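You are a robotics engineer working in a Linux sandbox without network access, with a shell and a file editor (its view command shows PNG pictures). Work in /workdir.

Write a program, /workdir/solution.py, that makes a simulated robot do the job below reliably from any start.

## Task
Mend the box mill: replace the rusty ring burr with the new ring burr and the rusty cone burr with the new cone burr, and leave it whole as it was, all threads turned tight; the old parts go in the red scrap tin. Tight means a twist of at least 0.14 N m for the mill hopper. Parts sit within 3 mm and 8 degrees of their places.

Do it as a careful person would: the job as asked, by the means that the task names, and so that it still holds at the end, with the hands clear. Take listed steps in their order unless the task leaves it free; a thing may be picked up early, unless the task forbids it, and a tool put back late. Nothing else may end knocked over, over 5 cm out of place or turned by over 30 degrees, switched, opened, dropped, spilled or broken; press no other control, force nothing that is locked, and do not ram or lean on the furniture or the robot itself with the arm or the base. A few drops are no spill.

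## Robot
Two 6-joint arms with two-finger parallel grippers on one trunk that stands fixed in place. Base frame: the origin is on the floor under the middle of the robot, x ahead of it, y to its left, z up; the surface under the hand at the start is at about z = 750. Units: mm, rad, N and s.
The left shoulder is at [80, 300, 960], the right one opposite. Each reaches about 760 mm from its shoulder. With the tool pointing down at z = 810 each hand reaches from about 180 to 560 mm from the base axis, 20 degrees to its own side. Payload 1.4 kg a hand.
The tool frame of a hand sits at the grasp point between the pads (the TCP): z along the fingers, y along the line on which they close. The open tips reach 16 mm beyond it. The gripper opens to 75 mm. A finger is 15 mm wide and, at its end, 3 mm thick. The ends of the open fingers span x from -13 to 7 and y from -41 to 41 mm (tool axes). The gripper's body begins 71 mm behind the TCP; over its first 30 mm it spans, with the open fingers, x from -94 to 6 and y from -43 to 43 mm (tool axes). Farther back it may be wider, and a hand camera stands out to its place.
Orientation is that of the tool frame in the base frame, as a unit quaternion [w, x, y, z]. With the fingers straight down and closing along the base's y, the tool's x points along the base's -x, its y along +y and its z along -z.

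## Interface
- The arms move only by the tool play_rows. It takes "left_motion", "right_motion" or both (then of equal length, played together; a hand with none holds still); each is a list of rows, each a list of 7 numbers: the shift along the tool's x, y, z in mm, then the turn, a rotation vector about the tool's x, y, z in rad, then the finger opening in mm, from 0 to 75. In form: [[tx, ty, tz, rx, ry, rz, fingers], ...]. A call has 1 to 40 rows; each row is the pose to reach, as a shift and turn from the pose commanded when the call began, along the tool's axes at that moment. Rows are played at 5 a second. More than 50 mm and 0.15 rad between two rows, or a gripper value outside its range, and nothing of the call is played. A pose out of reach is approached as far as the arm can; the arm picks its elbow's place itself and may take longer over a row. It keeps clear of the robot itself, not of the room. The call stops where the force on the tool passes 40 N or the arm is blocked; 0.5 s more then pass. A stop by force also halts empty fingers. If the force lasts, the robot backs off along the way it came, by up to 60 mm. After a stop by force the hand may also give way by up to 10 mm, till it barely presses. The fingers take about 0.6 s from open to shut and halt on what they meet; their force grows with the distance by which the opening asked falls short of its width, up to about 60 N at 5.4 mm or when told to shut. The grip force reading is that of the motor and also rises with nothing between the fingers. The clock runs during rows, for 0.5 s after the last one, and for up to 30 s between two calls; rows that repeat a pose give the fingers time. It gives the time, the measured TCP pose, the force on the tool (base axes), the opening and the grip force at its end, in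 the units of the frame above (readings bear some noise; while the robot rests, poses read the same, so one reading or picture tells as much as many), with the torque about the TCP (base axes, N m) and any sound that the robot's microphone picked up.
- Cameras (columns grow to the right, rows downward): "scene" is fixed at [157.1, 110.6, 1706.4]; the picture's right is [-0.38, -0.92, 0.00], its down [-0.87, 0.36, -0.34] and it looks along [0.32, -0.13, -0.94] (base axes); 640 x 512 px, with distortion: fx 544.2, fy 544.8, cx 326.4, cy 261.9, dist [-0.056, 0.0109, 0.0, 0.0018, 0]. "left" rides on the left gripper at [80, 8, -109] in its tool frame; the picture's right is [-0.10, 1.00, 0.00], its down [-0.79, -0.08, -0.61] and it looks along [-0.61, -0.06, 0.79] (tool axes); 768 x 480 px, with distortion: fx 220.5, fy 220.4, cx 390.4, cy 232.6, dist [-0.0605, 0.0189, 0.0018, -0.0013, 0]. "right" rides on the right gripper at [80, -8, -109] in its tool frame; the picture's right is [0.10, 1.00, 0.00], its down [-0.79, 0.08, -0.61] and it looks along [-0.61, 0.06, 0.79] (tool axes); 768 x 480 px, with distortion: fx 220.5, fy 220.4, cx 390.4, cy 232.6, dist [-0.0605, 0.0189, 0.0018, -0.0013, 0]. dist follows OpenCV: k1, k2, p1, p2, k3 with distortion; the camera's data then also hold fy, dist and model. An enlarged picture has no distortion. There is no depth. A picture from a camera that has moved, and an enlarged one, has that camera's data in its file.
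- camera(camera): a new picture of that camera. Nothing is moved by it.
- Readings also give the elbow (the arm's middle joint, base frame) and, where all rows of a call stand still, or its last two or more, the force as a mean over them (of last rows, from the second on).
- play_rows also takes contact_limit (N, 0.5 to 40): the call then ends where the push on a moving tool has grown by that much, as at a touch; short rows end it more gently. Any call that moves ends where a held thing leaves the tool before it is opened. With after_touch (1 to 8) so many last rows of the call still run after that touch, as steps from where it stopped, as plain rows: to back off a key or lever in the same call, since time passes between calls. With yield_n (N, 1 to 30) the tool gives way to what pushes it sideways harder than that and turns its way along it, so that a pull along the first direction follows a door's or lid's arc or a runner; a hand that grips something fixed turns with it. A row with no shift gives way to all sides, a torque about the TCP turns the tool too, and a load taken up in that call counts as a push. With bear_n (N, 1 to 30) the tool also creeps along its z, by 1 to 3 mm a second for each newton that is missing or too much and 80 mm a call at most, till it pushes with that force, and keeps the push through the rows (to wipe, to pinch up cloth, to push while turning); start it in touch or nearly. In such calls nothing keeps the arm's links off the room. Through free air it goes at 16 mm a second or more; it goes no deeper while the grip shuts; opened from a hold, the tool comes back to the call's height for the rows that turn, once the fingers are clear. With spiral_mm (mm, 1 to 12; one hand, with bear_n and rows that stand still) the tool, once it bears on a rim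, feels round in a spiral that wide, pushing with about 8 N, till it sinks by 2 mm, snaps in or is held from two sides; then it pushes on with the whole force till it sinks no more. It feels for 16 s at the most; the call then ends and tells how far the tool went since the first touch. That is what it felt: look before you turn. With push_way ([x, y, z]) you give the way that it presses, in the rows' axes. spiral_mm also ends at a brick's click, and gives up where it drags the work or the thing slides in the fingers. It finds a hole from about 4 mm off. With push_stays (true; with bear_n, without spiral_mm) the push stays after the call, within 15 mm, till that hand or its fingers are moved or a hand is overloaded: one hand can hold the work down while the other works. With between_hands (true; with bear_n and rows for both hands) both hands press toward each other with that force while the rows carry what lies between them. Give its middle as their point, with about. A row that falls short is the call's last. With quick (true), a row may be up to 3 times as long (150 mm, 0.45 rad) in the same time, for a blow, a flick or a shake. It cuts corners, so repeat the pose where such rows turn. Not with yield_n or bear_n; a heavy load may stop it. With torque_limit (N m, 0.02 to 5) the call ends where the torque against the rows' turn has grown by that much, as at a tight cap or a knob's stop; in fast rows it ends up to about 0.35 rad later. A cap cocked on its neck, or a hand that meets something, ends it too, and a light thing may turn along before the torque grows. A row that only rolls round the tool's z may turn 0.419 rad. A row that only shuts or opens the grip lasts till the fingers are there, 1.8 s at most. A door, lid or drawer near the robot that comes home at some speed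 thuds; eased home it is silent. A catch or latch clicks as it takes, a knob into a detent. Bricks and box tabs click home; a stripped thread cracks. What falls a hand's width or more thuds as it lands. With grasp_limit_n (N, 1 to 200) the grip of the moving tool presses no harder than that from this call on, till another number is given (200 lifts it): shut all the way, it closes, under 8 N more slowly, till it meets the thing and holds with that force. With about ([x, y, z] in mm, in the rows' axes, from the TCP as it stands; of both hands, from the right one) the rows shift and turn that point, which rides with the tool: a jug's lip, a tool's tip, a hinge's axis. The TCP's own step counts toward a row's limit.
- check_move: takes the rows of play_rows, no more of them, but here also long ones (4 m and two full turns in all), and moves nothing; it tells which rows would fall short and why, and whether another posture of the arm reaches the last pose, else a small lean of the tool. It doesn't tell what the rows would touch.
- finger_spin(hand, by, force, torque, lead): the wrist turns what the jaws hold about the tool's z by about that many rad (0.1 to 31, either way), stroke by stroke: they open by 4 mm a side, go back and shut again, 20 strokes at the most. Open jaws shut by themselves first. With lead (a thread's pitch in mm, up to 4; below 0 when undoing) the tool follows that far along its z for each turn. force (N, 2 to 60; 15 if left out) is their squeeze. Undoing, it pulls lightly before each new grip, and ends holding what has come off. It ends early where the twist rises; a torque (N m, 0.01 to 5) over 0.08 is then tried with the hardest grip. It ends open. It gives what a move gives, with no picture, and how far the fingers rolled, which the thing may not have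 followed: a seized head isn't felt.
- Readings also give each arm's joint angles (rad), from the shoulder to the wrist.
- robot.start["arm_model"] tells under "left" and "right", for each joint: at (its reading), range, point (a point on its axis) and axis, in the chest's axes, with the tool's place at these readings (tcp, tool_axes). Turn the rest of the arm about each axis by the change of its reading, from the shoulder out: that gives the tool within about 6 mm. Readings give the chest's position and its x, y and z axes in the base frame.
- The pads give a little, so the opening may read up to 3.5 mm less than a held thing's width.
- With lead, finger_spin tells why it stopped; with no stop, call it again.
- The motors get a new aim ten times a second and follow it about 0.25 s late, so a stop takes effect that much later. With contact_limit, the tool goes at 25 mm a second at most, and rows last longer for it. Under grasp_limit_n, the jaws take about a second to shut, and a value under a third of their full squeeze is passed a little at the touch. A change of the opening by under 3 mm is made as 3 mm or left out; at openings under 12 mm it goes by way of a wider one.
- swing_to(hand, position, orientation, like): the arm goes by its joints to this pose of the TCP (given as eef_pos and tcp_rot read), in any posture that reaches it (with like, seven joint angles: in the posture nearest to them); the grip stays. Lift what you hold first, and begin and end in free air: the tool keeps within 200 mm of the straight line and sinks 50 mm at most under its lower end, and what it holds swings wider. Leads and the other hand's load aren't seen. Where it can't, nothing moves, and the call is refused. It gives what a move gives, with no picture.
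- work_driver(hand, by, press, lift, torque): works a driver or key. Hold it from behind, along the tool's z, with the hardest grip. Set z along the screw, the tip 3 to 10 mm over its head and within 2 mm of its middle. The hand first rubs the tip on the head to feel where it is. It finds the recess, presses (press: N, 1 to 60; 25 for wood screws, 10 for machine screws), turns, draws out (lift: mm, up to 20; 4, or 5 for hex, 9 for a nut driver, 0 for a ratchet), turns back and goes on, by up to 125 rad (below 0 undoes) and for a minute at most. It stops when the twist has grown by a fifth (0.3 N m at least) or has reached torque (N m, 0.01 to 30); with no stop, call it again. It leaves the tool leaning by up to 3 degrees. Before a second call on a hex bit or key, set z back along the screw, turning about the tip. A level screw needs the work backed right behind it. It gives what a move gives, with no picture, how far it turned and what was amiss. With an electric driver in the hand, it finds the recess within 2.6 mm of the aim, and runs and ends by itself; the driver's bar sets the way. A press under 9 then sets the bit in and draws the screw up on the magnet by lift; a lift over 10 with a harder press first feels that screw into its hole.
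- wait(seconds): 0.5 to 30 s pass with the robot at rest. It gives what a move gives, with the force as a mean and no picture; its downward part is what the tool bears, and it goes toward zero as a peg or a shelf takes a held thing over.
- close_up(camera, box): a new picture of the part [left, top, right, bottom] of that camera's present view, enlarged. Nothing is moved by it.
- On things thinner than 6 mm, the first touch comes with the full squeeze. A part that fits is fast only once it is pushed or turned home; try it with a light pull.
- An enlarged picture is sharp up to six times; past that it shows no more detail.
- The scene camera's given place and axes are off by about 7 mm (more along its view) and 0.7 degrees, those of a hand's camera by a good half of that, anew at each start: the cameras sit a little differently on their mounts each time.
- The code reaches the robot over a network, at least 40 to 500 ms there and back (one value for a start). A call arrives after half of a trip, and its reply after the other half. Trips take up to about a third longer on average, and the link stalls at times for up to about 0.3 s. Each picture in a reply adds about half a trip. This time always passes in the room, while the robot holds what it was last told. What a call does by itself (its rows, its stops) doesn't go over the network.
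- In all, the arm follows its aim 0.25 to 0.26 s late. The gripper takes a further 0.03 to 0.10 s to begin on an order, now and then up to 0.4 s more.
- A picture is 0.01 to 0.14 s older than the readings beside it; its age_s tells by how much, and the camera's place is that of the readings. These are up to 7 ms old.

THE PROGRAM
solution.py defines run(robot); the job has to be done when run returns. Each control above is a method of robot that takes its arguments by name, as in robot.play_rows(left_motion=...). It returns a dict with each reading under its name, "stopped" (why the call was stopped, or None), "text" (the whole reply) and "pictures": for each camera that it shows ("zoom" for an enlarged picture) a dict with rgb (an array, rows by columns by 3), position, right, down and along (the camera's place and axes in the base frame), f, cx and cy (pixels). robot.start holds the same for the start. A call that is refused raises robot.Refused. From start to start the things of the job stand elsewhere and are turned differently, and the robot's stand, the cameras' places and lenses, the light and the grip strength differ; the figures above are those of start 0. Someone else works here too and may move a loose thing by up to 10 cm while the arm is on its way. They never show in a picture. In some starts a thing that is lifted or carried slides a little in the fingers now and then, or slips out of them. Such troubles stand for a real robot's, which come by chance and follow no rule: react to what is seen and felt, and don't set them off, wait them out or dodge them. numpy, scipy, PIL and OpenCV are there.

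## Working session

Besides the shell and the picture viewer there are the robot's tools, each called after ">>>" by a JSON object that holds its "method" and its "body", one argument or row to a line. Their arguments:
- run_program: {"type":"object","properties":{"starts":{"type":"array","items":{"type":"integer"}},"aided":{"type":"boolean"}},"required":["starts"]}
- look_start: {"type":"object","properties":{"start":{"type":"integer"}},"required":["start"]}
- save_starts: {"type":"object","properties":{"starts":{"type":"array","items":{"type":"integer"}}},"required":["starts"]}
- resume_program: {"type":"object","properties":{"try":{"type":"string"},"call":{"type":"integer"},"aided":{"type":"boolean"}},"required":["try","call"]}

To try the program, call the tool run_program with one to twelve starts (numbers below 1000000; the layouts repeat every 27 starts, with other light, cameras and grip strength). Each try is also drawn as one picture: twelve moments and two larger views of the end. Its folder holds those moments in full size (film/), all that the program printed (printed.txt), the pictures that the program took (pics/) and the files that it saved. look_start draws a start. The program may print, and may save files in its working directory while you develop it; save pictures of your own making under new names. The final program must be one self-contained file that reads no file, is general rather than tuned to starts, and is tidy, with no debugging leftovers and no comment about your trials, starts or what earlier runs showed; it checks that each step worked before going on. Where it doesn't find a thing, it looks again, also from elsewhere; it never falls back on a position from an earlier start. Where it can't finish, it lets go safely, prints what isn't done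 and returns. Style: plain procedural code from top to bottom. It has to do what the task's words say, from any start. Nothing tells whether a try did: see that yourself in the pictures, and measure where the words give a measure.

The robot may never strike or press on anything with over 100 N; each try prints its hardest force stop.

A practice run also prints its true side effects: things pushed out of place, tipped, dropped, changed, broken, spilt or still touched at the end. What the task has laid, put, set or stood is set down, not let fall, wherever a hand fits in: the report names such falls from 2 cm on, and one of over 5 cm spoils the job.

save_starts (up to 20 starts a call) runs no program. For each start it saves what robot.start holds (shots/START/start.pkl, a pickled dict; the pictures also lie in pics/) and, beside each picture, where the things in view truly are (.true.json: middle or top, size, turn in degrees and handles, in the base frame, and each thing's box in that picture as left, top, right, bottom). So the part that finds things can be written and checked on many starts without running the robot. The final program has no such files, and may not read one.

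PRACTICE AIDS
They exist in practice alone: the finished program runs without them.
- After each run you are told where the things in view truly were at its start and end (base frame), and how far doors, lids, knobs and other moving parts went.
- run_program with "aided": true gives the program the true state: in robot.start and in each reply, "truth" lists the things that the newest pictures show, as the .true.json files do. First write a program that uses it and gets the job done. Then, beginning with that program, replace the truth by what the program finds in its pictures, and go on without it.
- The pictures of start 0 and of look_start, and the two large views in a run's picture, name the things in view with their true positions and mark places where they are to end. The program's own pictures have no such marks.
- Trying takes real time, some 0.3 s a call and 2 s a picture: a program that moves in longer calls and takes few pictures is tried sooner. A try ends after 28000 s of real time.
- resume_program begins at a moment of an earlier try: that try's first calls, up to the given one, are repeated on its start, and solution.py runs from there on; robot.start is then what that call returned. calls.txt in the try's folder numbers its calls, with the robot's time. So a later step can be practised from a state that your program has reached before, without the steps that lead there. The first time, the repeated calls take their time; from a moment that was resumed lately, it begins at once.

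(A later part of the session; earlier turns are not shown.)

```bash
cd /workdir; cat src/g_see.py
```

```text
# ---------------------------------------------------------------- looking

def mounted(hand, pic, skip):
    """Give the picture its camera's true pose, and note all that blocks its view but the things to skip."""
    here = tool(hand)
    blockers = [placed(hand_solids(opening(hand)), here), placed(BODY, IDENTITY, -15), *solids_about(skip, -2)]
    if hand in S['held'] and S['held'][hand][0] not in skip:
        name, grip = S['held'][hand]
        blockers.append(placed(model(name)['solids'], chain(here, grip), 1))
    return dict(pic, pose=chain(here, S['mount'][hand]), blockers=np.vstack(blockers))


def close_up(hand, point, half, skip=()):
    """An enlarged picture that takes in half a width of so many mm round the point."""
    view = mounted(hand, S['views'][hand], skip)
    rows, columns = view['rgb'].shape[:2]
    slant = unit(point - view['pose'][1]) @ view['pose'][0][:, 2]
    reach = np.clip(half * px_per_mm(view, point) / max(slant, 0.5), rows / 12, rows / 2) * np.array([columns / rows, 1])
    centre = np.clip(project(view, point)[0], reach, [columns, rows] - reach)
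    box = [int(round(v)) for v in (*(centre - reach), *(centre + reach))]
    return mounted(hand, as_picture(act('close_up', camera=hand, box=box)['pictures']['zoom']), skip)


def measure_mount(hand):
    """Find the camera's true place on the hand from its view of the open fingers."""
    pic = close_up(hand, tool(hand)[1], 40)
    pic.update(pose=S['mount'][hand], blockers=np.zeros((0, 14, 4)))
    edges, axes = finger_edges(opening(hand)), pic['pose'][0]
    guesses = [shifted(IDENTITY, depth * axes[:, 2]) for depth in range(-16, 17, 2)]
    score, pose = match(pic, lambda eye: edges, guesses, 14, 0.5, (4, 0.3), axes)
    dbg('mount', hand, score, pose[1])
    if score > S['mount score'][hand]:
        S['mount'][hand], S['mount score'][hand] = chain(inverse(pose), S['mount'][hand]), score


def variants(name, pose, rise, turns):
    """The pose and its like: higher, lower, and turned by these rotation vectors, given in degrees."""
    return [turned(shifted(pose, k * rise * Z), rot(turn * DEG), middle(name, pose)) for k in (-1, 0, 1) for turn in turns]


def measure_roughly(hand, name, pose):
    """A big thing's score and pose, where the arm's own pose may be some degrees off."""
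    pic, edges = close_up(hand, middle(name, pose), model(name)['size'] + 35, [name] + riders(name)), model(name)['edges']
    guesses = variants(name, pose, 14, [yaw * Z for yaw in range(-10, 11, 5)])
    firsts = [match(pic, edges, guesses, 38, grain, (30, 5))[1] for grain in (1.5, 3)]
    turns = [3 * (yaw * Z + tip) for yaw in (-1, 0, 1) for tip in (0, X, -X, Y, -Y)]
    score, found = best(match(pic, edges, variants(name, first, 8, turns), 12, 1.5, (30, 5)) for first in firsts)
    score *= min(1, in_view(pic, edges, found) / 0.6)
    dbg_fit('rough', name, pic, score, pose, found)
    return score, found


def measure(hand, name, pose, reach):
    """A thing's score and pose in a close-up of where it is thought to be."""
    shape = model(name)
    pic = close_up(hand, middle(name, pose), shape['size'] + reach / 2, [name] + riders(name))
    if name in BIG:
        guesses = variants(name, levelled(pose), 5, [-4 * Z, 0 * Z, 4 * Z])
        score, found = match(pic, shape['edges'], guesses, reach, 1, (4, (0.6, 0.6, 3)))
    else:
        spreads = (4, 4, 2), (4, 4, 5 if name == 'crank' else 1e-3)
        score, found = preferring([match(pic, shape['edges'], variants(name, way, 3, [0 * Z]), reach, 0.7, spreads)
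                                   for way in either_way_up(name, pose)])
        score *= min(1, in_view(pic, shape['edges'], found) / 0.5)
    dbg_fit('measure', name, pic, score, pose, found)
    return score, found


def sight(hand, name, reach):
    """Make sure that a thing is where it is thought to be, and take its pose anew."""
    score, pose = measure(hand, name, S['poses'][name], reach)
    if score < model(name)['sure']:
        S['unsure'].add(name)
        raise Trouble('the %s is not where it was' % name)
    note(name, pose)


def see_held(hand):
    """Measure how the part sits in the fingers; it may have slid or swung."""
    name, grip = S['held'][hand]
    shape, pose = model(name), chain(tool(hand), grip)
    pic = close_up(hand, middle(name, pose), shape['size'] + 8, [name])
    closing, pads = tool(hand)[0][:, 1], apply(tool(hand), 8 * Z)
    slid = [shifted(turned(pose, rot(swing * DEG * closing), pads), -sunk * Z) for swing in range(-24, 25, 8) for sunk in (0, 4, 8)]
    spreads, axes = (2, (3, 3, 3 if name == 'crank' else 1e-3)), pic['pose'][0]
    score, found = preferring([match(pic, shape['edges'], [way], 4, 0.6, spreads, axes) for way in either_way_up(name, pose)]
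                              + [match(pic, shape['edges'], slid, 6, 0.6, spreads, axes)])
    dbg_fit('held', name, pic, score, pose, found)
    if score > shape['sure'] - 0.05:
        S['held'][hand], S['poses'][name] = (name, chain(inverse(tool(hand)), found)), found


# ---------------------------------------------------------------- finding the big things

GRID = np.dstack([*np.mgrid[40:760:4, -720:720:4], np.full((180, 360), TABLE)])
LOOKOUTS = (('left', 0, 0.35), ('right', 0, 0.35), ('right', -0.7, 0), ('right', 0.7, 0.35), ('left', -0.7, 0.35),
            ('left', 0.7, 0), ('left', -0.5, 0), ('right', 0.5, 0), ('right', -0.4, 0.35), ('left', 0.4, 0.35))


def likeness(pic, name):
    """How much each point of the table looks like the red tin or the pale board; for the mill, what is in view."""
    points = (GRID + 15 * Z).reshape(-1, 3)
    shown = seen(pic, points).reshape(180, 360)
    rgb = sample(pic['rgb'].astype(np.float32), project(pic, points).reshape(180, 360, 2)) + 1
    (r, g, b), light = np.moveaxis(rgb, 2, 0) / rgb.sum(2), rgb.sum(2) / np.median(rgb.sum(2)[shown])
    return shown * {'tin': (r - g - 1.5 * (g - b) - 0.05) / 0.15,
                      'board': np.minimum(2 * g - r - b + 0.03, g - b - 0.04) / 0.04 * (light - 0.7).clip(0, 0.4) / 0.4,
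                      'mill': np.ones_like(r)}[name].clip(0, 1)


def apart(results, name, distance, count):
    """The first so many of these (score, pose) that differ from each other."""
    kept = []
    for score, pose in results:
        if all(norm(middle(name, pose) - middle(name, other)) > distance or pose[0][:, 2] @ other[0][:, 2] < 0.9
               for _, other in kept):
            kept.append((score, pose))
        if len(kept) == count:
            break
    return kept


def spot(hand, wide, name):
    """Look for a big thing in a wide picture, and make sure of it in a close-up."""
    shape, colour, eye = model(name), likeness(wide, name), wide['pose'][1]
    likely = cv2.dilate(cv2.blur(colour, (17, 17)), np.ones((19, 19))) > 0.35
    likely &= (np.linalg.norm(GRID[..., :2], axis=2) < 730) & (np.linalg.norm((GRID - eye)[..., :2], axis=2) < 480)
    guesses = [(rot(yaw * DEG * Z), tile) for tile in GRID[9::18, 9::18][likely[9::18, 9::18]]
               for yaw in range(0, shape['period'], 10)]
    if not guesses:
        return
    fits = []
    for _, guess in apart(seek([wide], shape['edges'], guesses, 45, 2.5), name, 40, 6):
        ray = guess[1] - eye
        variants = [turned(shifted(guess, depth * ray), rot(yaw * DEG * Z), guess[1] + depth * ray)
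                    for yaw in (-5, 0, 5) for depth in (-0.08, 0, 0.08)]
        score, pose = match(wide, shape['edges'], variants, 15, 2, (30, (3, 3, 6)))
        tint = colour[np.linalg.norm(GRID - guess[1], axis=2) < 40].sum() / 314
        dbg('  spot', name, score, tint, pose[1], lean(pose) / DEG)
        if score > 0.5 and tint > 0.35 and in_view(wide, shape['edges'], pose) > 0.5:
            fits.append((score, pose))
    for _, guess in sorted(fits, key=lambda result: -result[0])[:2]:
        score, pose = measure_roughly(hand, name, guess)
        standing = lean(pose) < 10 * DEG and abs(pose[1][2] - TABLE) < 45
        if score > shape['sure'] + 0.05 and standing and in_view(wide, shape['edges'], pose) > 0.6:
            R, foot = turned(pose, rot(np.cross(pose[0][:, 2], Z) / 2), eye)  # half of its lean is put down to the arm
            note(name, levelled((R, eye + (foot - eye) * (eye[2] - TABLE) / (eye[2] - foot[2]))))
            return


def survey():
    """Look round until the mill, the tin and the board are all found: from here if one was lost, then from on high."""
    stations = [(hand, lookout(hand, swing, tilt)) for hand, swing, tilt in LOOKOUTS]
    for hand, station in [(S['busy'], tool(S['busy']))] * bool(S['poses']) + stations:
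        if S['unsure'] & set(BIG):
            travel(hand, station)
            wide = mounted(hand, as_picture(act('camera', camera=hand)['pictures'][hand]), set(S['poses']) - {
                name for name, _ in S['held'].values()})
            for name in BIG:
                if name in S['unsure']:
                    spot(hand, wide, name)
    for name in S['unsure'] & set(BIG):
        raise Trouble('the %s is nowhere to be seen' % name)


def nearest_hand(point, hands):
    return min(hands, key=lambda hand: span(hand, point))


def inspect(name):
    """Go and have a good look at a big thing."""
    hand = nearest_hand(middle(name), S['calibrated'])
    look_at(hand, middle(name), 160)
    score, pose = measure_roughly(hand, name, levelled(S['poses'][name]))
    if score < model(name)['sure']:
        S['unsure'].add(name)
        raise Trouble('the %s is not where it was' % name)
    note(name, levelled(pose))


# ---------------------------------------------------------------- calibrating the arms

def solve_offsets(hand, sightings, start):
    """The joints' offsets and the thing's pose that best explain some sightings of it, and the worst miss.
    A sighting holds the joint readings and the camera's pose in the thing's frame."""
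    offsets, pose = np.zeros(6), start
    prior = 1 / np.square([0.8 * DEG, 1.5 * DEG, 1.5 * DEG, 3 * DEG, 2 * DEG, 3 * DEG, 30, 30, 1.5, 10 * DEG])
    for _ in range(5):
        normal, pull, misses = np.diag(prior), -prior * np.r_[offsets, gap(start, pose)[[0, 1, 2, 5]]], []
        for q, camera in sightings:
            seen_at, here = chain(chain(pose, camera), inverse(S['mount'][hand])), forward(hand, q + offsets)
            by_joints = [gap(here, forward(hand, q + offsets + 1e-5 * e)) / 1e-5 for e in np.eye(6)]
            by_thing = [*np.eye(6)[:3], np.r_[np.cross(Z, seen_at[1] - pose[1]), Z]]
            rows, weight = np.vstack([by_joints, -np.array(by_thing)]), stiffness(1.4, 0.25)
            misses.append(gap(here, seen_at))
            normal, pull = normal + rows @ weight @ rows.T, pull + rows @ weight @ misses[-1]
        step = np.linalg.solve(normal, pull)
        offsets, pose = offsets + step[:6], nudged(pose, np.r_[step[6:9], 0, 0, step[9]])
    return offsets, pose, max(norm(miss[:3]) for miss in misses)


def calibrate(hand, name):
    """The joints read some degrees wrong: learn by how much from four views of a big thing."""
    sightings = []
    for yaw, tilt in ((0, 0.1), (-1, 0.4), (0, 0.6), (1, 0.2)):
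        look_at(hand, middle(name), 150, yaw, tilt)
        if S['mount score'][hand] < 0.72:
            measure_mount(hand)
        score, pose = measure_roughly(hand, name, S['poses'][name])
        if score > model(name)['sure']:
            sightings.append((joints(hand), chain(inverse(pose), chain(tool(hand), S['mount'][hand]))))
            S['offsets'][hand], pose, miss = solve_offsets(hand, sightings, S['poses'][name])
            note(name, levelled(pose))
            dbg('offsets', hand, S['offsets'][hand] / DEG, 'miss', miss, pose[1])
        elif not sightings:
            break
    if len(sightings) < 3 or miss > 5 or S['mount score'][hand] < 0.55:
        S['offsets'][hand] = np.zeros(6)
        S['unsure'].add(name)
        raise Trouble('the views of the %s do not agree' % name)
    S['calibrated'].append(hand)


# ---------------------------------------------------------------- finding the parts

def attitudes(name, tilts, step):
    """The part tilted by each of these angles, in all directions that look different; the crank tilts sideways."""
    axis, differs = (X, lambda tilt: True) if name == 'crank' else (Y, lambda tilt: tilt % 180)
    return [rot(yaw * DEG * Z) @ rot(tilt * DEG * axis) for tilt in tilts for yaw in range(0, 360, step if differs(tilt) else 360)]


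def rests(name, point):
    """The poses in which a part may have come to rest about this point: flat, or leaning on something near."""
    beyond = {big: outside(big, point) for big in BIG}
    turns = attitudes(name, (0, 90, -90), 9) if name == 'crank' else attitudes(name, model(name)['tilts'], 20)
    floors = [model(big)['top'][2] for big in BIG if beyond[big] < 15] + [0] * bool(min(beyond.values()) > -15)
    if beyond['mill'] < 0:
        floors += (135, 143, 150) if name == 'crank' else (88, 96, 104)
    ways = [(floor, R) for floor in floors for R in turns]
    if name != 'crank' and distances(np.vstack(solids_about([name])), point[None] + (min(floors) + 10) * Z).min() < 35:
        ways += [(min(floors) + 8 * (beyond['mill'] < 0), R) for R in attitudes(name, (20, 40, 65, 115, 140), 30)]
    return [resting(name, R, point + floor * Z) for floor, R in ways]


def fallen_back(name):
    """The poses of a part that has dropped down the spindle."""
    return [chain(S['poses']['mill'], (R, (model(name)['home'] + rise) * Z))
            for R in attitudes(name, (0,), 4) for rise in (0, 4, 8)]


def eye_catchers(pics, centre):
    """The points of the table within a hand's length of the centre over which all the pictures show something small."""
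    points = GRID[np.linalg.norm((GRID - centre)[..., :2], axis=2) < 180]
    floors = points + np.outer([80 * (outside('mill', point) < 0) for point in points], Z)
    values = np.zeros(len(points))
    for rise in (10, 22, 34):
        shown = np.array([seen(pic, floors + rise * Z) for pic in pics])
        logs = np.log([speckle(pic, floors + rise * Z, 1, 7) + 0.01 for pic in pics])
        values = np.maximum(values, np.exp((logs * shown).sum(0) / shown.sum(0).clip(min=1)) * np.sqrt(shown.mean(0)))
    places = []
    while len(places) < 20 and values.max() > 0.15:
        places.append(points[values.argmax()])
        values[np.linalg.norm(points - places[-1], axis=1) < 25] = 0
    return places


def candidates(name, pics, centre):
    """Where these pictures most likely show the part: (score, pose), the best first."""
    edges, size = model(name)['edges'], model(name)['size']
    groups = [(rests(name, place), 0.85 * size, (3, 8), 0) for place in eye_catchers(pics, centre)]
    if on_spindle(S['poses'][name]):
        groups.append((fallen_back(name), 3, (1.5, 2), 0.15))
    results = []
    for guesses, reach, spreads, favour in groups:
        for _, guess in apart(seek(pics, edges, guesses, reach, size / 21), name, 8, 4):
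            _, pose = fit(pics, edges, guess, spreads, size / 21 * np.array([1.7, 1.7, 1.2, 1.2, 0.8, 0.8]))
            shown = np.array([in_view(pic, edges, pose) for pic in pics])
            scores = [all_round(pic, edges, fit([pic], edges, pose, (1, 1), (0.8, 0.5, 0.3, 0.3))[1]) for pic in pics]
            results.append((favour + (scores * (shown / 0.7).clip(max=1)) @ shown / max(shown.sum(), 1), pose))
    results = apart(sorted(results, key=lambda result: -result[0]), name, 8, 4)
    dbg('  candidates', name, *[np.r_[score, middle(name, pose), lean(pose) / DEG] for score, pose in results])
    return results


def scrutinize(hand, name, guess):
    """Go near, and see how surely this is the part; the rusty burrs are told from the new ones by their mottled skin."""
    shape = model(name)
    look_at(hand, middle(name, guess), 80)
    _, pose = measure(hand, name, guess, 10)
    pic = close_up(hand, middle(name, pose), shape['size'] + 4, [name])
    skin = apply(pose, (0.7 * shape['corners'] + 0.3 * shape['corners'][:, None]).reshape(-1, 3))
    skin = skin[seen(pic, skin)]
    if not len(skin) or in_view(pic, shape['edges'], pose) < 0.4:
        return 0.0, pose
    mottled = np.median(speckle(pic, skin, 1 / 3, 2))
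    dbg('  scrutiny', name, all_round(pic, shape['edges'], pose), 'mottled', mottled, middle(name, pose), lean(pose) / DEG)
    if name.startswith('new' if mottled > 0.135 else 'rusty'):
        return 0.0, pose
    return all_round(pic, shape['edges'], pose), pose


def search(name):
    """Look for a part from three sides: on the mill if it was lost there, round where it was last, then farther afield."""
    for big in BIG:
        if outside(big, S['poses'][name][1]) < 60:
            inspect(big)
    last = S['poses'][name][1]
    places = [last * [1, 1, 0] + (TABLE + 20) * Z + out * level(k * np.pi / 2) for k, out in enumerate((0, 0, 170, 170, 170, 170))]
    if outside('mill', last) < 30 and last[2] > TABLE + 80:
        places.insert(0, apply(S['poses']['mill'], 110 * Z))
    for k, place in enumerate(places):
        hand, pics, results = nearest_hand(place, S['calibrated']), [], [(0.7, None)]
        if not 150 < span(hand, place) < 700:
            continue
        for yaw in (0.4, -1.2, 1.2) if k % 2 else (-0.8, 0.8, 0):
            look_at(hand, place, 150, yaw, 0.25)
            pics.append(close_up(hand, place, 150, [name]))
        for likely, guess in candidates(name, pics, place):
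            if likely > max(0.25, best(results)[0] - 0.75):
                with suppress(Trouble):
                    proof, pose = scrutinize(hand, name, guess)
                    results.append((likely + proof if proof > 0.2 else 0, pose))
        if best(results)[1]:
            note(name, best(results)[1])
            return
    raise Trouble('the %s is nowhere to be seen' % name)
```

```bash
cd /workdir; cat src/h_plan.py src/j_run.py
```

```text
# ---------------------------------------------------------------- choosing grips and places
# A grip is the part's pose in the tool frame.  A goal is 'mill', 'tin', 'table' (upright) or 'side' (lying).

SPINS = np.array([rot(yaw * DEG * Z) for yaw in range(0, 360, 10)])


def upward(point):
    """The way in which to leave a point: straight up, but slanting outward by the edge of the robot's stand."""
    beyond = BODY[0, :4] @ np.r_[point, 1]
    return Z + 0.6 * BODY[0, beyond.argmax(), :3] * (beyond.max() < 25)


def tightness(hand, name, grip=None):
    """A measure for poses of the tool: how crowded it is round this part and on the way up.
    With a grip, the part in the fingers counts too."""
    solids, fingers = obstacles(hand, [name]), hand_balls(model(name)['gape'])
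    loaded = np.vstack([fingers, load_balls(name, grip)]) if grip else fingers

    def measure_at(pose):
        worst = 0
        for rise, balls in ((0, fingers), (12, loaded), (HOVER, fingers)):
            if worst < np.inf:
                worst = max(worst, crowding(hand, shifted(pose, rise * upward(pose[1])), balls, solids))
        return worst
    return measure_at


def easiest(hand, poses, costs, rise, tight):
    """Among the tool's poses, the one that is easiest to take and to leave upward: cost and pose."""
    costs = costs + np.maximum(strain(hand, poses), strain(hand, shifted(poses, rise * Z)))
    R, p = np.broadcast_to(poses[0], costs.shape + (3, 3)), np.broadcast_to(poses[1], costs.shape + (3,))
    least, choice, tried = np.inf, None, 0
    ranks = np.unique(np.geomspace(1, np.isfinite(costs).sum() + 1, 600).astype(int).clip(max=costs.size)) - 1
    for i in zip(*np.unravel_index(np.argsort(costs, axis=None)[ranks], costs.shape)):
        if costs[i] >= least or tried > 60:
            break
        cost = costs[i] + tight((R[i], p[i]))
        tried += cost < np.inf
        if cost < least:
            least, choice = cost, (R[i], p[i])
    return least, choice


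def lift_for(name):
    pose = S['poses'][name]
    return max(TABLE + ALOFT - apply(pose, model(name)['corners'])[:, 2].min(), 0) if on_spindle(pose) else HOVER


def grips(hand, name):
    """For each slant of the fingers to the part's axis, the easiest way to take it as it lies: (cost, grip)."""
    pose, tight, ways = S['poses'][name], tightness(hand, name), []
    holds, rounds = model(name)['holds'], [rot(heading(pose[0][2]) * Z) @ SPINS]
    if name == 'crank' and lean(pose) < 45 * DEG:
        holds, rounds = holds[:1], [SPINS[[k]] for k in range(36) if abs(wrap(k, 18)) <= 4]
    elif name == 'crank':  # on its side: one finger goes between hub and knob, clear of the arm
        holds, rounds = holds[1:], [SPINS[[9, 27]]]
    for spins in rounds:
        for slant in range(-175, 185, 5):
            R = pose[0] @ spins @ pointing(0, slant * DEG)
            R = R[(R[:, 2, 2] < -0.5) & (abs(R[:, 2, 1]) < 0.45)]
            for k, (height, depth) in enumerate(holds if len(R) else ()):
                poses = R, apply(pose, height * Z) - depth * R[:, :, 2]
                cost, choice = easiest(hand, poses, 0.2 * k + 6 * R[:, 2, 1] ** 2, lift_for(name), tight)
                if choice:
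                    ways.append((cost, chain(inverse(choice), pose)))
    return ways


def table_spots(name, taker):
    """Free points of the table near the things on it, and how ill each would suit the hand that comes for the part."""
    points = GRID[::5, ::5].reshape(-1, 3)
    near = distances(fence([S['poses'][big][1] for big in BIG], 180 - model(name)['size']), points)[0] < 0
    free = distances(np.vstack(solids_about([name])), points + 3 * Z).min(0) - min(model(name)['size'], 32)
    ok, away = near & (free > 12) & (points[:, 0] > 240), span(taker, points)
    costs = 30 / free.clip(12, 60) + ((away - 350) / 120) ** 2 + 4 * (abs(away - 345) > 110)
    return points[ok], costs[ok]


def from_the_top(name, R):
    """The tool's pose, as seen from the foot of a lying part, in which it can take the part to stand it up."""
    height, depth = model(name)['holds'][0]
    turn = pointing(heading(-R[:, 2]), 35 * DEG)
    return turn, height * R[:, 2] - depth * turn[:, 2]


def ways_to_rest(hand, name, grip, goal):
    """The attitudes in which this grip can set the part down: (cost, pose over the origin).
    A part may be let go of a little askew, as it then rocks to its rest."""
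    tilts = {'tin': model(name)['tilts'], 'table': (0,), 'side': model(name)['tilts'][1:2]}[goal]
    leans = (0, -10, 10, -18, 18) if name != 'crank' or abs(grip[0][1, 0]) > 0.9 else (0,)
    ways = [(6 * (off * DEG) ** 2, spin @ rot((tilt + off) * DEG * grip[0][1]))
            for tilt in {*tilts, *np.negative(tilts)} for off in leans for spin in SPINS]
    if goal == 'tin':
        across = level(bearing(hand, middle('tin')) + np.pi / 2)
        ways += [(6 * tip ** 2, rot(-tip * across) @ R) for cost, R in ways if not cost for tip in (0.2, 0.4, 0.6)]
    return [(cost, resting(name, R, np.zeros(3))) for cost, R in ways if R[2] @ grip[0][2] < -0.5]


def choose_place(hand, name, grip, goal, taker):
    """The easiest pose in which to leave the part at that goal: its cost, and the pose or None."""
    shape, hold, tight_empty = model(name), inverse(grip), tightness(hand, name)
    tight = tight_empty if goal == 'mill' else tightness(hand, name, grip)
    if goal == 'mill':
        if hand != S['worker'] or -hold[0][2, 2] < np.cos(33 * DEG):
            return np.inf, None
        mill = S['poses']['mill']
        R = mill[0] @ (S['crank turn'][None] if name == 'crank' else SPINS)
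        feet, costs, rise = apply(mill, shape['home'] * Z), 0, ALOFT - shape['home']
    else:
        ways = ways_to_rest(hand, name, grip, goal)
        if goal == 'tin':
            points = apply(S['poses']['tin'], [[x, y, 4] for x in range(-44, 45, 11) for y in range(-30, 31, 10)])
            costs = np.zeros(len(points))
        else:
            points, costs = table_spots(name, taker if goal == 'table' else hand)
        if not ways or not len(points):
            return np.inf, None
        R = np.array([pose[0] for _, pose in ways])[:, None]
        feet = np.array([pose[1] for _, pose in ways])[:, None] + points
        costs, rise = np.array([cost for cost, _ in ways])[:, None] + costs, HOVER
    if goal == 'side':
        turns, shifts = (np.array(column)[:, None] for column in zip(*(from_the_top(name, pose[0]) for _, pose in ways)))
        costs = costs + strain(hand, (turns, feet + shifts))

    def trouble(pose):
        part = chain(pose, grip)
        return tight(pose) + (tight_empty(shifted(from_the_top(name, part[0]), part[1])) if goal == 'side' else 0)

    cost, choice = easiest(hand, (R @ hold[0], feet + R @ hold[1]), costs, rise, trouble)
    return cost, choice and chain(choice, grip)


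def plan(name, aim):
    """The next move of a part toward its aim: hand, grip, goal and the part's pose there."""
    taker = nearest_hand(middle('tin'), S['calibrated']) if aim == 'tin' else S['worker']
    if holder(name):
        ways = [(0, holder(name), S['held'][holder(name)][1])]
    else:
        ways = [(cost, hand, grip) for hand in S['calibrated'] for cost, grip in grips(hand, name)]
    for goal in dict.fromkeys((aim, 'table', 'side')):
        moves = []
        for cost, hand, grip in sorted(ways, key=lambda way: way[0]):
            if len(moves) < 8:
                more, pose = choose_place(hand, name, grip, goal, taker)
                if pose:
                    moves.append((-cost - more, (hand, grip, goal, pose)))
        if moves:
            dbg_plan(name, -best(moves)[0], *best(moves)[1])
            return best(moves)[1]
    raise Trouble('no hand can move the %s' % name)


def hopper_stroke(hand, way):
    """The widest easy turn of the hand round the hopper: the tool's first pose in the mill's frame, and the angle."""
    mill, tight = S['poses']['mill'], tightness(hand, 'hopper')
    ahead = bearing(hand, mill[1]) - heading(mill[0][:, 0])
    for half in range(100, 10, -10):
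        for tilt in (10, 15, 20, 25, 30):
            turns = [pointing(ahead + way * yaw * DEG, tilt * DEG) for yaw in range(-half, half + 1, 10)]
            poses = [(R, 116 * Z - 10 * R[:, 2]) for R in turns]
            if all(strain(hand, shifted(chain(mill, pose), rise * Z)) < 1.2 and tight(chain(mill, pose)) < 3
                   for pose in poses for rise in (0, HOVER)):
                dbg('stroke', half, tilt)
                return poses[0], 2 * half * DEG
    raise Trouble('the hopper is out of reach')


# ---------------------------------------------------------------- the job

def begin(robot):
    S.clear()
    S.update(robot=robot, now=robot.start, busy='left', heard='', thread=0, attempt=0, held={}, poses={}, calibrated=[],
             unsure={*BIG, 'new ring', 'new cone'}, views={}, mount={}, offsets={}, fingers={})
    S['mount score'] = dict.fromkeys(SIDE, 0.4)
    for hand in SIDE:
        S['offsets'][hand], S['fingers'][hand] = np.zeros(6), 75.0
        S['views'][hand] = as_picture(robot.start['pictures'][hand])
        S['mount'][hand] = chain(inverse(tool(hand)), S['views'][hand]['pose'])


def get_ready():
    """Calibrate the hand that works on the mill and the one that fetches the spares."""
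    S['worker'] = nearest_hand(middle('mill'), SIDE)
    for name in ('mill', 'board'):
        hand = nearest_hand(middle(name), SIDE)
        if hand not in S['calibrated']:
            calibrate(hand, name)
    inspect('tin')
    S['poses'].update({'new ring': S['poses']['board'], 'new cone': S['poses']['board']})


def study_mill():
    """Note the parts in the mill, and which way its crank points."""
    hand = S['worker']
    look_at(hand, apply(S['poses']['mill'], 130 * Z), 110)
    sight(hand, 'mill', 20)
    hub = chain(S['poses']['mill'], shifted(IDENTITY, MODELS['crank']['home'] * Z))
    pic = close_up(hand, hub[1], 90, BIG)
    guesses = [(hub[0] @ rot(yaw * DEG * Z), hub[1]) for yaw in range(0, 360, 3)]
    score, pose = match(pic, crank_edges, guesses, 3, 0.8, (1.5, (0.5, 0.5, 3)))
    dbg_fit('study', 'crank', pic, score, hub, pose)
    if score < MODELS['crank']['sure']:
        raise Trouble('the crank is not to be seen')
    S['crank turn'] = rot(heading(in_mill(pose)[0][:, 0]) * Z)
    S['poses']['crank'] = hub[0] @ S['crank turn'], hub[1]
    for name in ('rusty ring', 'rusty cone'):
        S['poses'][name] = chain(S['poses']['mill'], shifted(IDENTITY, model(name)['home'] * Z))
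    note_thread(0)


def remove_hopper():
    if S['thread'] < THREAD:
        unscrew_hopper()
    bring('hopper', 'table')


def fit_hopper():
    if S['thread'] <= -np.pi:
        remove_hopper()
    if S['thread'] >= THREAD:
        bring('hopper', 'mill')
    tighten_hopper()


def withdraw():
    """After a mishap: open fingers that hold no load, and go straight up until all is clear."""
    hand = S['busy']
    if hand not in S['held'] and not S['fingers'][hand]:
        set_fingers(hand, min(opening(hand) + 22, 75))
    height = tool(hand)[1][2] + HOVER
    if 'mill' in S['poses'] and norm(in_mill(tool(hand))[1][:2]) < 70:
        height = TABLE + ALOFT + HOVER
    if tool(hand)[1][2] < TABLE + ALOFT + HOVER - 10:
        goal = raised(hand, tool(hand), height)
        glide(hand, goal, 10)
        settle(hand, goal, 3)


def persist(step, *arguments):
    """Try a step until it has worked, or too often; tells which."""
    for attempt in range(6):
        S['attempt'] = attempt
        try:
            if attempt:
                withdraw()
            survey()
            step(*arguments)
            return True
        except Trouble as trouble:
            print('Trouble:', trouble)
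    return False


def unload():
    """Set down on the table whatever is still held."""
    withdraw()
    for hand, (name, _) in list(S['held'].items()):
        _, _, goal, pose = plan(name, 'table')
        set_down(hand, name, pose, goal)


def unload_here():
    """Lower whatever is still held until it touches, and let go."""
    for hand, (name, _) in list(S['held'].items()):
        fall = apply(S['poses'][name], model(name)['corners'])[:, 2].min() - TABLE + 3
        follow(hand, line(tool(hand), shifted(tool(hand), -fall * Z), 5), contact_limit=10)
        let_go(hand, name)


def stand_back():
    travel(S['busy'], parked(S['busy']))


JOB = (('find the things', get_ready),
       ('find the crank', study_mill),
       ('set the new ring burr ready', bring, 'new ring', 'table'),
       ('set the new cone burr ready', bring, 'new cone', 'table'),
       ('take the crank off', bring, 'crank', 'table'),
       ('take the hopper off', remove_hopper),
       ('put the rusty cone burr in the tin', bring, 'rusty cone', 'tin'),
       ('put the rusty ring burr in the tin', bring, 'rusty ring', 'tin'),
       ('fit the new ring burr', bring, 'new ring', 'mill'),
       ('fit the new cone burr', bring, 'new cone', 'mill'),
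       ('screw the hopper on tight', fit_hopper),
       ('push the crank on', bring, 'crank', 'mill'))


def run(robot):
    begin(robot)
    for done, (_, *step) in enumerate(JOB):
        dbg('=====', _, S['now']['time_s'])
        if not persist(*step):
            print('Not done:', '; '.join(what for what, *_ in JOB[done:]))
            break
    else:
        print('The mill is mended and the old burrs are in the tin.')
    S['unsure'].clear()
    if S['held'] and not persist(unload):
        persist(unload_here)
    persist(stand_back)
```

```bash
cd /workdir; cat src/i_work.py; cat dev/sol_drop.py; cat dev/sol_dev.py
```

```text
# ---------------------------------------------------------------- moving parts

SQUEEZE = 55


def descend(hand, name, goal):
    """Lower the open fingers round a part and shut them."""
    glide(hand, goal, 10)
    if norm(gap(tool(hand), goal)[:3]) < 8:
        settle(hand, goal, 1)
        set_fingers(hand, 0, grasp_limit_n=SQUEEZE)
    if abs(opening(hand) - model(name)['width']) > 3:
        S['unsure'].add(name)
        raise Trouble('the fingers missed the %s' % name)


def let_go(hand, name):
    S['held'].pop(hand, None)
    set_fingers(hand, model(name)['gape'])
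    glide(hand, shifted(tool(hand), HOVER * Z), 12)


def try_pull(hand):
    """Make sure by a light pull that the hopper is off its thread."""
    before = tool(hand)[1][2]
    glide(hand, shifted(tool(hand), 16 * Z), 4)
    dbg_truth('pulled %.1f' % (tool(hand)[1][2] - before), hand, 'hopper')
    if tool(hand)[1][2] < before + 5:
        glide(hand, shifted(tool(hand), -14 * Z), 4)
        let_go(hand, 'hopper')
        note_thread(THREAD - np.pi)
        raise Trouble('the hopper is not yet free')


def take(hand, name, grip):
    """Pick a part up and lift it clear."""
    S['fingers'][hand] = float(model(name)['gape'])
    goal = chain(S['poses'][name], inverse(grip))
    up, closing = upward(goal[1]), goal[0][:, 1]
    back = HOVER * (up - (up @ closing) * closing)
    for _ in range(3):
        travel(hand, shifted(goal, back))
        if on_spindle(S['poses'][name]):
            sight(hand, 'mill', 26)
        if norm(in_mill(S['poses'][name])[1][:2]) > 2:
            sight(hand, name, 26)
        aimed, goal = goal, chain(S['poses'][name], inverse(grip))
        if strain(hand, goal) == np.inf or tightness(hand, name)(shifted(goal, 2 * Z)) == np.inf:
            raise Trouble('the %s lies otherwise than it seemed' % name)
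        if norm(gap(aimed, goal)[:3]) < 5:
            break
    rise = lift_for(name)
    descend(hand, name, goal)
    dbg_truth('shut', hand, name)
    S['held'][hand] = name, chain(inverse(tool(hand)), S['poses'][name])
    lifted = shifted(tool(hand), rise * up)
    if name == 'hopper' and on_spindle(S['poses'][name]):
        try_pull(hand)
    glide(hand, lifted, 8)
    settle(hand, lifted, 2)
    see_held(hand)


def set_down(hand, name, pose, goal):
    """Stand the held part on the table or in the tin."""
    travel(hand, chain(shifted(pose, HOVER * Z), inverse(S['held'][hand][1])))
    if goal == 'tin':
        spot = chain(inverse(S['poses']['tin']), pose)
        sight(hand, 'tin', 32)
        pose = chain(S['poses']['tin'], spot)
    see_held(hand)
    grip = S['held'][hand][1]
    down = chain(pose, inverse(grip))
    if strain(hand, down) == np.inf or tightness(hand, name, grip)(shifted(down, 2 * Z)) == np.inf:
        raise Trouble('there is no room for the %s as it is held' % name)
    glide(hand, shifted(down, 8 * Z), 10)
    settle(hand, shifted(down, 8 * Z), 1.5)
    glide(hand, shifted(down, -3 * Z), 3)
    dbg_truth('down', hand, name)
    if norm(gap(tool(hand), down)[:3]) > 14:
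        raise Trouble('something is in the way of the %s' % name)
    let_go(hand, name)
    tilt = min(model(name)['tilts'], key=lambda tilt: abs(tilt * DEG - lean(pose))) * DEG
    R = rot((tilt - lean(pose)) * unit(np.cross(Z, pose[0][:, 2]))) @ pose[0]
    S['poses'][name] = resting(name, R, middle(name, pose) * [1, 1, 0] + (TABLE + 4 * (goal == 'tin')) * Z)
    sight(hand, name, 15)
    dbg_truth('left', hand, name)


def height_of(name):
    return in_mill(S['poses'][name])[1][2]


def on_axis(hand, R, height):
    """The tool's pose that holds its part on the mill's axis, turned by R and with its foot at this height."""
    return chain(chain(S['poses']['mill'], (R, height * Z)), inverse(S['held'][hand][1]))


def thread_in(hand, name, R, aside):
    """Lower the held part home; tells whether it went.  Short steps that all lead downward keep the sticky
    joints going one way, so that each step can put the aim right.  On a rim, light circling finds the way in."""
    mouth, home = model(name)['mouth'], model(name)['home']
    settle(hand, on_axis(hand, R, max(height_of(name), mouth + 15)), 1.5)
    glide(hand, on_axis(hand, R, mouth + 12), 10)
    sight(hand, 'mill', 5)
    see_held(hand)
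    for above in (9, 6, 3.5, 1.5, -6):
        glide(hand, shifted(on_axis(hand, R, mouth + above), aside), 2.5)
        if above < 4: dbg_truth('over', hand, name)
    if height_of(name) > mouth - 3:
        centre = on_axis(hand, R, height_of(name) - 1.5)
        follow(hand, [shifted(centre, min(1 + k / 6, 3.5) * level(k * np.pi / 4)) for k in range(20)] + [centre])
        dbg_truth('circled', hand, name)
    for _ in range(2):
        if home + 2 < height_of(name) < mouth - 3:
            glide(hand, on_axis(hand, R, home - 1.5), 6)
            dbg_truth('sunk', hand, name)
    return height_of(name) < home + 4


def fit_in(hand, name, pose):
    """Take the held part to its place in the mill, and let go of it there."""
    R = in_mill(pose)[0]
    travel(hand, on_axis(hand, R, ALOFT))
    sight(hand, 'mill', 20)
    see_held(hand)
    if choose_place(hand, name, S['held'][hand][1], 'mill', hand)[1] is None:
        raise Trouble('the %s has shifted in the fingers' % name)
    S['heard'] = ''
    if not any(thread_in(hand, name, R, 0.8 * (k > 1) * level(k * np.pi / 2)) for k in range(6)):
        raise Trouble('the %s does not go in' % name)
    if name == 'crank':
        snap_on(hand)
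    let_go(hand, name)
    S['poses'][name] = chain(S['poses']['mill'], (R, model(name)['home'] * Z))
    sight(hand, 'mill', 5)
    sight(hand, name, 5)
    dbg_truth('left', hand, name)


def snap_on(hand):
    """Push the crank home, ever harder until it snaps; then ease off."""
    press(hand, 30, 12)
    for _ in range(5):
        dbg_truth('pressed', hand, 'crank')
        if 'snap' in S['heard']:
            break
        if follow(hand, line(tool(hand), shifted(tool(hand), -8 * Z), 3), contact_limit=20)['stopped']:
            break
    for _ in range(2):
        press(hand, 1, 10)


def arrived(name, aim):
    pose = S['poses'][name]
    if holder(name):
        return False
    if aim == 'tin':
        return outside('tin', middle(name)) < -5 and middle(name)[2] < TABLE + 32
    if aim == 'table':
        return pose[1][2] < TABLE + 25 and lean(pose) < 10 * DEG and abs(span(S['worker'], pose[1]) - 345) < 135
    R, foot = in_mill(pose)
    if name == 'crank' and ('snap' not in S['heard'] or norm(rotvec(R @ S['crank turn'].T)) > 6 * DEG):
        return False
    return abs(foot - model(name)['home'] * Z).max() < 3 and lean((R, foot)) < 5 * DEG


def bring(name, aim):
    """Get a part to its aim, by way of the table where one grip or one hand won't do."""
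    for _ in range(5):
        if name in S['unsure']:
            search(name)
        if arrived(name, aim):
            return
        if not holder(name):
            hand, grip, _, _ = plan(name, aim)
            take(hand, name, grip)
        hand, _, goal, pose = plan(name, aim)
        if goal == 'mill':
            fit_in(hand, name, pose)
        else:
            set_down(hand, name, pose, goal)
    raise Trouble('the %s does not get there' % name)


# ---------------------------------------------------------------- the hopper's thread

def circle_hopper(hand, angle, step=0.13, **options):
    """Swing the tool round the mill's axis, along the thread; gives how far it went and whether it was stopped."""
    start, foot = tool(hand), S['poses']['mill'][1]
    poses = [shifted(turned(start, rot(a * Z), foot), a / (2 * np.pi) * PITCH * Z)
             for a in np.linspace(0, angle, int(abs(angle) / step) + 2)[1:]]
    stopped = follow(hand, poses, **options)['stopped']
    return angle / 2 + wrap(gap(start, tool(hand))[5] - angle / 2), stopped


def grip_hopper(hand, start, back):
    """Take the hopper at the start of a stroke: from afar, or by opening and swinging back."""
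    if back:
        set_fingers(hand, 75)
        circle_hopper(hand, back)
        sight(hand, 'mill', 5)
    else:
        S['fingers'][hand] = 75.0
        for _ in range(2):
            travel(hand, shifted(chain(S['poses']['mill'], start), HOVER * Z))
            sight(hand, 'mill', 20)
    descend(hand, 'hopper', chain(S['poses']['mill'], start))


def note_thread(angle):
    S['thread'] = angle
    rise = np.clip(angle - THREAD, -THREAD, 0) / (2 * np.pi) * PITCH
    S['poses']['hopper'] = chain(S['poses']['mill'], shifted(IDENTITY, (MODELS['hopper']['home'] + rise) * Z))


def unscrew_hopper():
    """Turn the hopper a little farther than its thread is long."""
    hand, went = S['worker'], 0
    start, stroke = hopper_stroke(hand, 1)
    while S['thread'] < THREAD + 0.3:
        grip_hopper(hand, start, -went)
        went, _ = circle_hopper(hand, np.clip(THREAD + 0.6 - S['thread'], 0.8, stroke))
        note_thread(S['thread'] + went)
        dbg_truth('turned', hand, 'hopper')
    let_go(hand, 'hopper')
    sight(hand, 'mill', 5)


def tighten_hopper():
    """Turn the hopper down until it twice withstands a twist well over the one asked for."""
    hand, went, stops = S['worker'], 0, 0
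    start, stroke = hopper_stroke(hand, -1)
    while stops < 2:
        if S['thread'] < -np.pi:
            raise Trouble('the hopper does not get tight')
        grip_hopper(hand, start, went)
        went, mill = 0, S['poses']['mill']
        while stops < 2 and went < stroke - 0.35:
            far = S['thread'] > 1.2 and not stops
            angle = min(stroke - went, S['thread'] - 0.8 if far else 0.5)
            turn, stopped = circle_hopper(hand, -angle, 0.13 if far else 0.04, torque_limit=0.35)
            went, stops = went - turn, stops + 1 if stopped else 0
            note_thread(S['thread'] + turn)
            dbg_truth('turned %.2f %s' % (turn, stopped), hand, 'hopper')
            if not far:
                sight(hand, 'mill', 5)
                if abs(gap(mill, S['poses']['mill'])[5]) > 4 * DEG:
                    stops = 2
    let_go(hand, 'hopper')
    sight(hand, 'mill', 5)
    sight(hand, 'hopper', 5)
    left = (in_mill(S['poses']['hopper'])[1][2] - MODELS['ring']['home']) / PITCH * 2 * np.pi
    dbg('left', left)
    if left > 0.55 * THREAD:
        note_thread(min(left, THREAD))
        raise Trouble('the hopper is stuck high on its thread')
    note_thread(0)


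# practice only: lets parts fall on purpose, to exercise the recovery
import sys; sys.path.insert(0,'/workdir/dev')
import numpy as np, core
from core import S
from harness import Logged
CHANCE={'new ring':.35,'new cone':.35,'crank':.85,'hopper':.6,'rusty cone':.85,'rusty ring':.85}
def run(robot):
    rng=np.random.default_rng(int(robot.start['pictures']['left']['rgb'].sum()));play=core.play;due={};seen=set()
    def hooked(hand,moves,**o):
        if hand in S['held'] and not o:
            name=S['held'][hand][0];key=(name,S.get('step'))
            if key not in seen:
                seen.add(key);p=CHANCE[name] if len([k for k in seen if k[0]==name])==1 else .25
                if rng.random()<p: due[name]=S['now']['time_s']+rng.uniform(.4,7)
            if name in due and S['now']['time_s']+.2*len(moves)+.5>due[name]:
                i=int(np.clip((due.pop(name)-S['now']['time_s'])/.2,0,len(moves)-1));w=min(75.,core.opening(hand)+14)
                rows=[[*map(float,m),0.] for m in moves[:i]]+[[*map(float,moves[min(i+k,len(moves)-1)]),w] for k in range(3)]
                core.act('play_rows',**{hand+'_motion':rows});core.dbg('FORCED DROP',name,core.tool(hand)[1])
                core.act('wait',seconds=1.)
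                try: return play(hand,np.zeros((2,6)))
                finally: t=core.true(name) or {};core.dbg('   fell',name,t.get('centre'),t.get('tilt'))
        return play(hand,moves,**o)
    core.play=hooked;persist=core.persist
    def p2(*a): S['step']=S['robot'].n;return persist(*a)
    core.persist=p2
    core.run(Logged(robot))
import sys; sys.path.insert(0,'/workdir/dev')
import core
from harness import Logged
def run(robot): core.run(Logged(robot))
```

```bash
cd /workdir; grep -vE 'play_rows>|close_up>' runs/030_start127/out.txt | grep -n -E 'DROP|fell|Trouble|=====|plan|tin|Not done' | cut -c1-220 | tail -90
```

```text
1:[0] ===== find the things 0.0
10:[3]   spot tin 0.96 1.0 [479.77 -86.02 757.75] 1.28
11:[3]   spot tin 0.56 0.89 [436.81 -64.48 780.93] 3.06
12:[3]   spot tin 0.32 0.0 [497.75  36.68 718.8 ] 0.87
13:[3]   spot tin 0.38 0.0 [432.18  58.79 723.47] 1.84
14:[3]   spot tin 0.33 0.0 [531.84  76.24 750.85] 0.48
15:[3]   spot tin 0.25 1.0 [482.19 -42.17 740.65] 0.42
16:[4]   rough tin 0.97 moved [-1.2  1.3  0.6 -0.7  0.  -0.4] at [478.5 -84.7 758.3]
83:[38]   rough tin 0.95 moved [-13.8  12.7   1.4   0.8   0.2  -1.2] at [468.1 -69.8 751.4]
84:[38] ===== find the crank 91.3
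89:[42] ===== set the new ring burr ready 98.6
99:[54]   scrutiny new ring 0.07 mottled 0.06 [ 539.18 -191.39  773.02] 38.13
102:[57]   scrutiny new ring 0.42 mottled 0.06 [ 538.86 -191.88  773.5 ] 38.18
110:[66] FORCED DROP new ring [471.68  28.54 850.98]
111:[68]    fell new ring [441.0, -13.0, 764.0] 0
112:Trouble: the new ring slipped from the fingers
114:[72]   rough tin 0.96 moved [ 0.9  0.7  2.2  0.7  1.2 -0.3] at [468.9 -69.1 752.2]
122:[82]   scrutiny new ring 0.57 mottled 0.06 [445.46 -10.07 766.38] 1.16
134:[97] ===== set the new cone burr ready 221.1
144:[109]   scrutiny new cone 0.13 mottled 0.07 [ 451.95 -290.54  784.56] 1.15
147:[112]   scrutiny new cone 0.21 mottled 0.06 [ 467.56 -288.2   771.28] 20.13
150:[115]   scrutiny new cone 0.1 mottled 0.06 [ 461.46 -296.92  783.86] 31.95
153:[118]   scrutiny new cone 0.15 mottled 0.04 [ 526.02 -304.51  758.33] 99.54
160:[127]   scrutiny new cone 0.53 mottled 0.07 [ 451.53 -292.01  785.31] 1.1
169:[138] FORCED DROP new cone [320.27   0.27 798.5 ]
170:[140]    fell new cone [323.0, 0.0, 771.0] 2
174:[147] ===== take the crank off 311.4
184:[159] FORCED DROP crank [380.1  369.03 789.13]
185:[161]    fell crank [377.0, 339.0, 765.0] 0
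186:Trouble: the crank slipped from the fingers
193:[172]   scrutiny crank 0.75 mottled 0.05 [380.31 349.1  760.41] 0.85
194:[172] ===== take the hopper off 381.8
212:[215] FORCED DROP hopper [477.76 262.55 912.  ]
213:[217]    fell hopper [478.0, 258.0, 864.0] 0
214:Trouble: the hopper slipped from the fingers
223:[230]   scrutiny hopper 0.69 mottled 0.07 [481.14 262.76 863.77] 0.78
229:Trouble: the hopper slipped from the fingers
238:[250]   scrutiny hopper 0.84 mottled 0.07 [478.51 261.3  875.82] 18.86
252:[266] ===== put the rusty cone burr in the tin 582.0
253:[266] PLAN rusty cone left -> tin 2.25 slant 15 | from [476. 262. 876.] tilt 15 q [1.52 0.84 1.59 0.22] | to [449. -42. 795.] tilt 15 q [0.92 0.91 1.62 0.3 ] lean 0
258:[275] PLAN rusty cone left -> tin 0.74 slant 15 | from [477. 265. 956.] tilt 15 q [1.25 1.14 1.59 0.21] | to [451. -43. 794.] tilt 15 q [0.89 0.93 1.62 0.29] lean 0
260:[276] FORCED DROP rusty cone [453.94 -42.74 841.78]
261:[278]    fell rusty cone [447.0, -45.0, 767.0] 0
262:Trouble: the rusty cone slipped from the fingers
265:[283]   rough tin 0.42 moved [ 29.4 -36.2 -25.   -1.8  -0.6   9.6] at [ 498.4 -105.3  725. ]
266:Trouble: the tin is not where it was
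267:[285]   spot tin 0.98 0.94 [328.75  53.14 734.1 ] 0.9
268:[285]   spot tin 0.62 0.32 [300.48   2.37 751.05] 0.41
269:[285]   spot tin 0.38 0.0 [259.36 139.47 769.82] 0.99
270:[285]   spot tin 0.44 0.05 [407.51 155.68 722.34] 1.19
271:[285]   spot tin 0.34 0.16 [318.93 153.39 753.54] 0.42
272:[285]   spot tin 0.33 0.86 [334.36  26.78 757.46] 1.79
273:[286]   rough tin 0.99 moved [ 0.1  0.1  0.2 -0.2  0.1  0.1] at [328.8  53.3 734.3]
276:[289]   rough tin 0.97 moved [ 2.6 -7.6  1.  -0.9  0.9 -1.8] at [334.2  34.8 751. ]
283:[298]   scrutiny rusty cone 0.13 mottled 0.08 [325.67   0.35 774.7 ] 2.38
286:[301]   scrutiny rusty cone 0.5 mottled 0.2 [450.49 -42.55 770.2 ] 0.97
289:[304]   scrutiny rusty cone 0.16 mottled 0.07 [327.02  -3.49 765.89] 168.13
292:[307]   scrutiny rusty cone 0.09 mottled 0.05 [330.55 -12.87 770.35] 38.79
293:[307] PLAN rusty cone left -> tin 0.99 slant 15 | from [449. -40. 793.] tilt 16 q [ 0.97  0.87  1.51 -0.04] | to [362.  40. 794.] tilt 15 q [ 1.79  0.5   1.53 -0.04] lean 0
298:[314] PLAN rusty cone left -> tin 0.85 slant 15 | from [449. -40. 830.] tilt 16 q [ 0.9   0.97  1.52 -0.04] | to [362.  40. 794.] tilt 15 q [ 1.79  0.5   1.53 -0.04] lean 0
300:[316]   measure tin 0.91 moved [ 0.6  1.4  1.1 -0.1  0.1  0. ] at [334.8  36.2 751.1]
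305:[322] ===== put the rusty ring burr in the tin 684.3
306:[322] PLAN rusty ring left -> tin 3.12 slant 15 | from [479. 264. 862.] tilt 15 q [1.56 0.78 1.59 0.19] | to [304.  35. 782.] tilt 15 q [2.   0.38 1.55 0.04] lean 0
311:[329] PLAN rusty ring left -> tin 2.16 slant 14 | from [477. 264. 941.] tilt 15 q [1.32 1.08 1.58 0.19] | to [302.  37. 781.] tilt 14 q [2.   0.4  1.55 0.04] lean 0
313:[330] FORCED DROP rusty ring [307.07  34.35 826.87]
314:[332]    fell rusty ring [304.0, 32.0, 764.0] 0
315:Trouble: the rusty ring slipped from the fingers
317:[336]   rough tin 0.98 moved [-1.3 -1.7  0.9 -1.   0.8 -0.1] at [333.5  34.5 750.9]
324:[345]   scrutiny rusty ring 0.62 mottled 0.05 [340.93  98.73 764.51] 1.1
327:[348]   scrutiny rusty ring 0.66 mottled 0.19 [307.27  32.09 765.59] 1.32
328:[348] ===== fit the new ring burr 746.5
335:[359] FORCED DROP new ring [347.11  93.08 832.37]
336:[361]    fell new ring [336.0, 99.0, 764.0] 0
337:Trouble: the new ring slipped from the fingers
339:[365]   rough tin 0.98 moved [-2.9  5.6  0.8 -0.9  0.6 -2. ] at [330.6  40.2 750.8]
346:[374]   scrutiny new ring 0.72 mottled 0.06 [339.55 100.51 764.47] 1.17
358:Trouble: the left arm was stopped (stopped in row 18 (left hand): the arm was blocked (hand on something outside); the commanded pose is now the measured one)
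365:Trouble: the left arm was stopped (stopped in row 17 (left hand): the arm was blocked (hand on something outside); the commanded pose is now the measured one)
373:Trouble: the left arm was stopped (stopped in row 16 (left hand): the arm was blocked (hand on something outside); the commanded pose is now the measured one)
380:Trouble: the left arm was stopped (stopped in row 15 (left hand): the arm was blocked (hand on something outside); the commanded pose is now the measured one)
389:Trouble: the left arm was stopped (stopped in row 11 (left hand): the force on the tool passed its limit at 40 N (the readings are from after the stop); the commanded pose is now the measured one)
390:Not done: fit the new ring burr; fit the new cone burr; screw the hopper on tight; push the crank on
391:Trouble: the new ring slipped from the fingers
```

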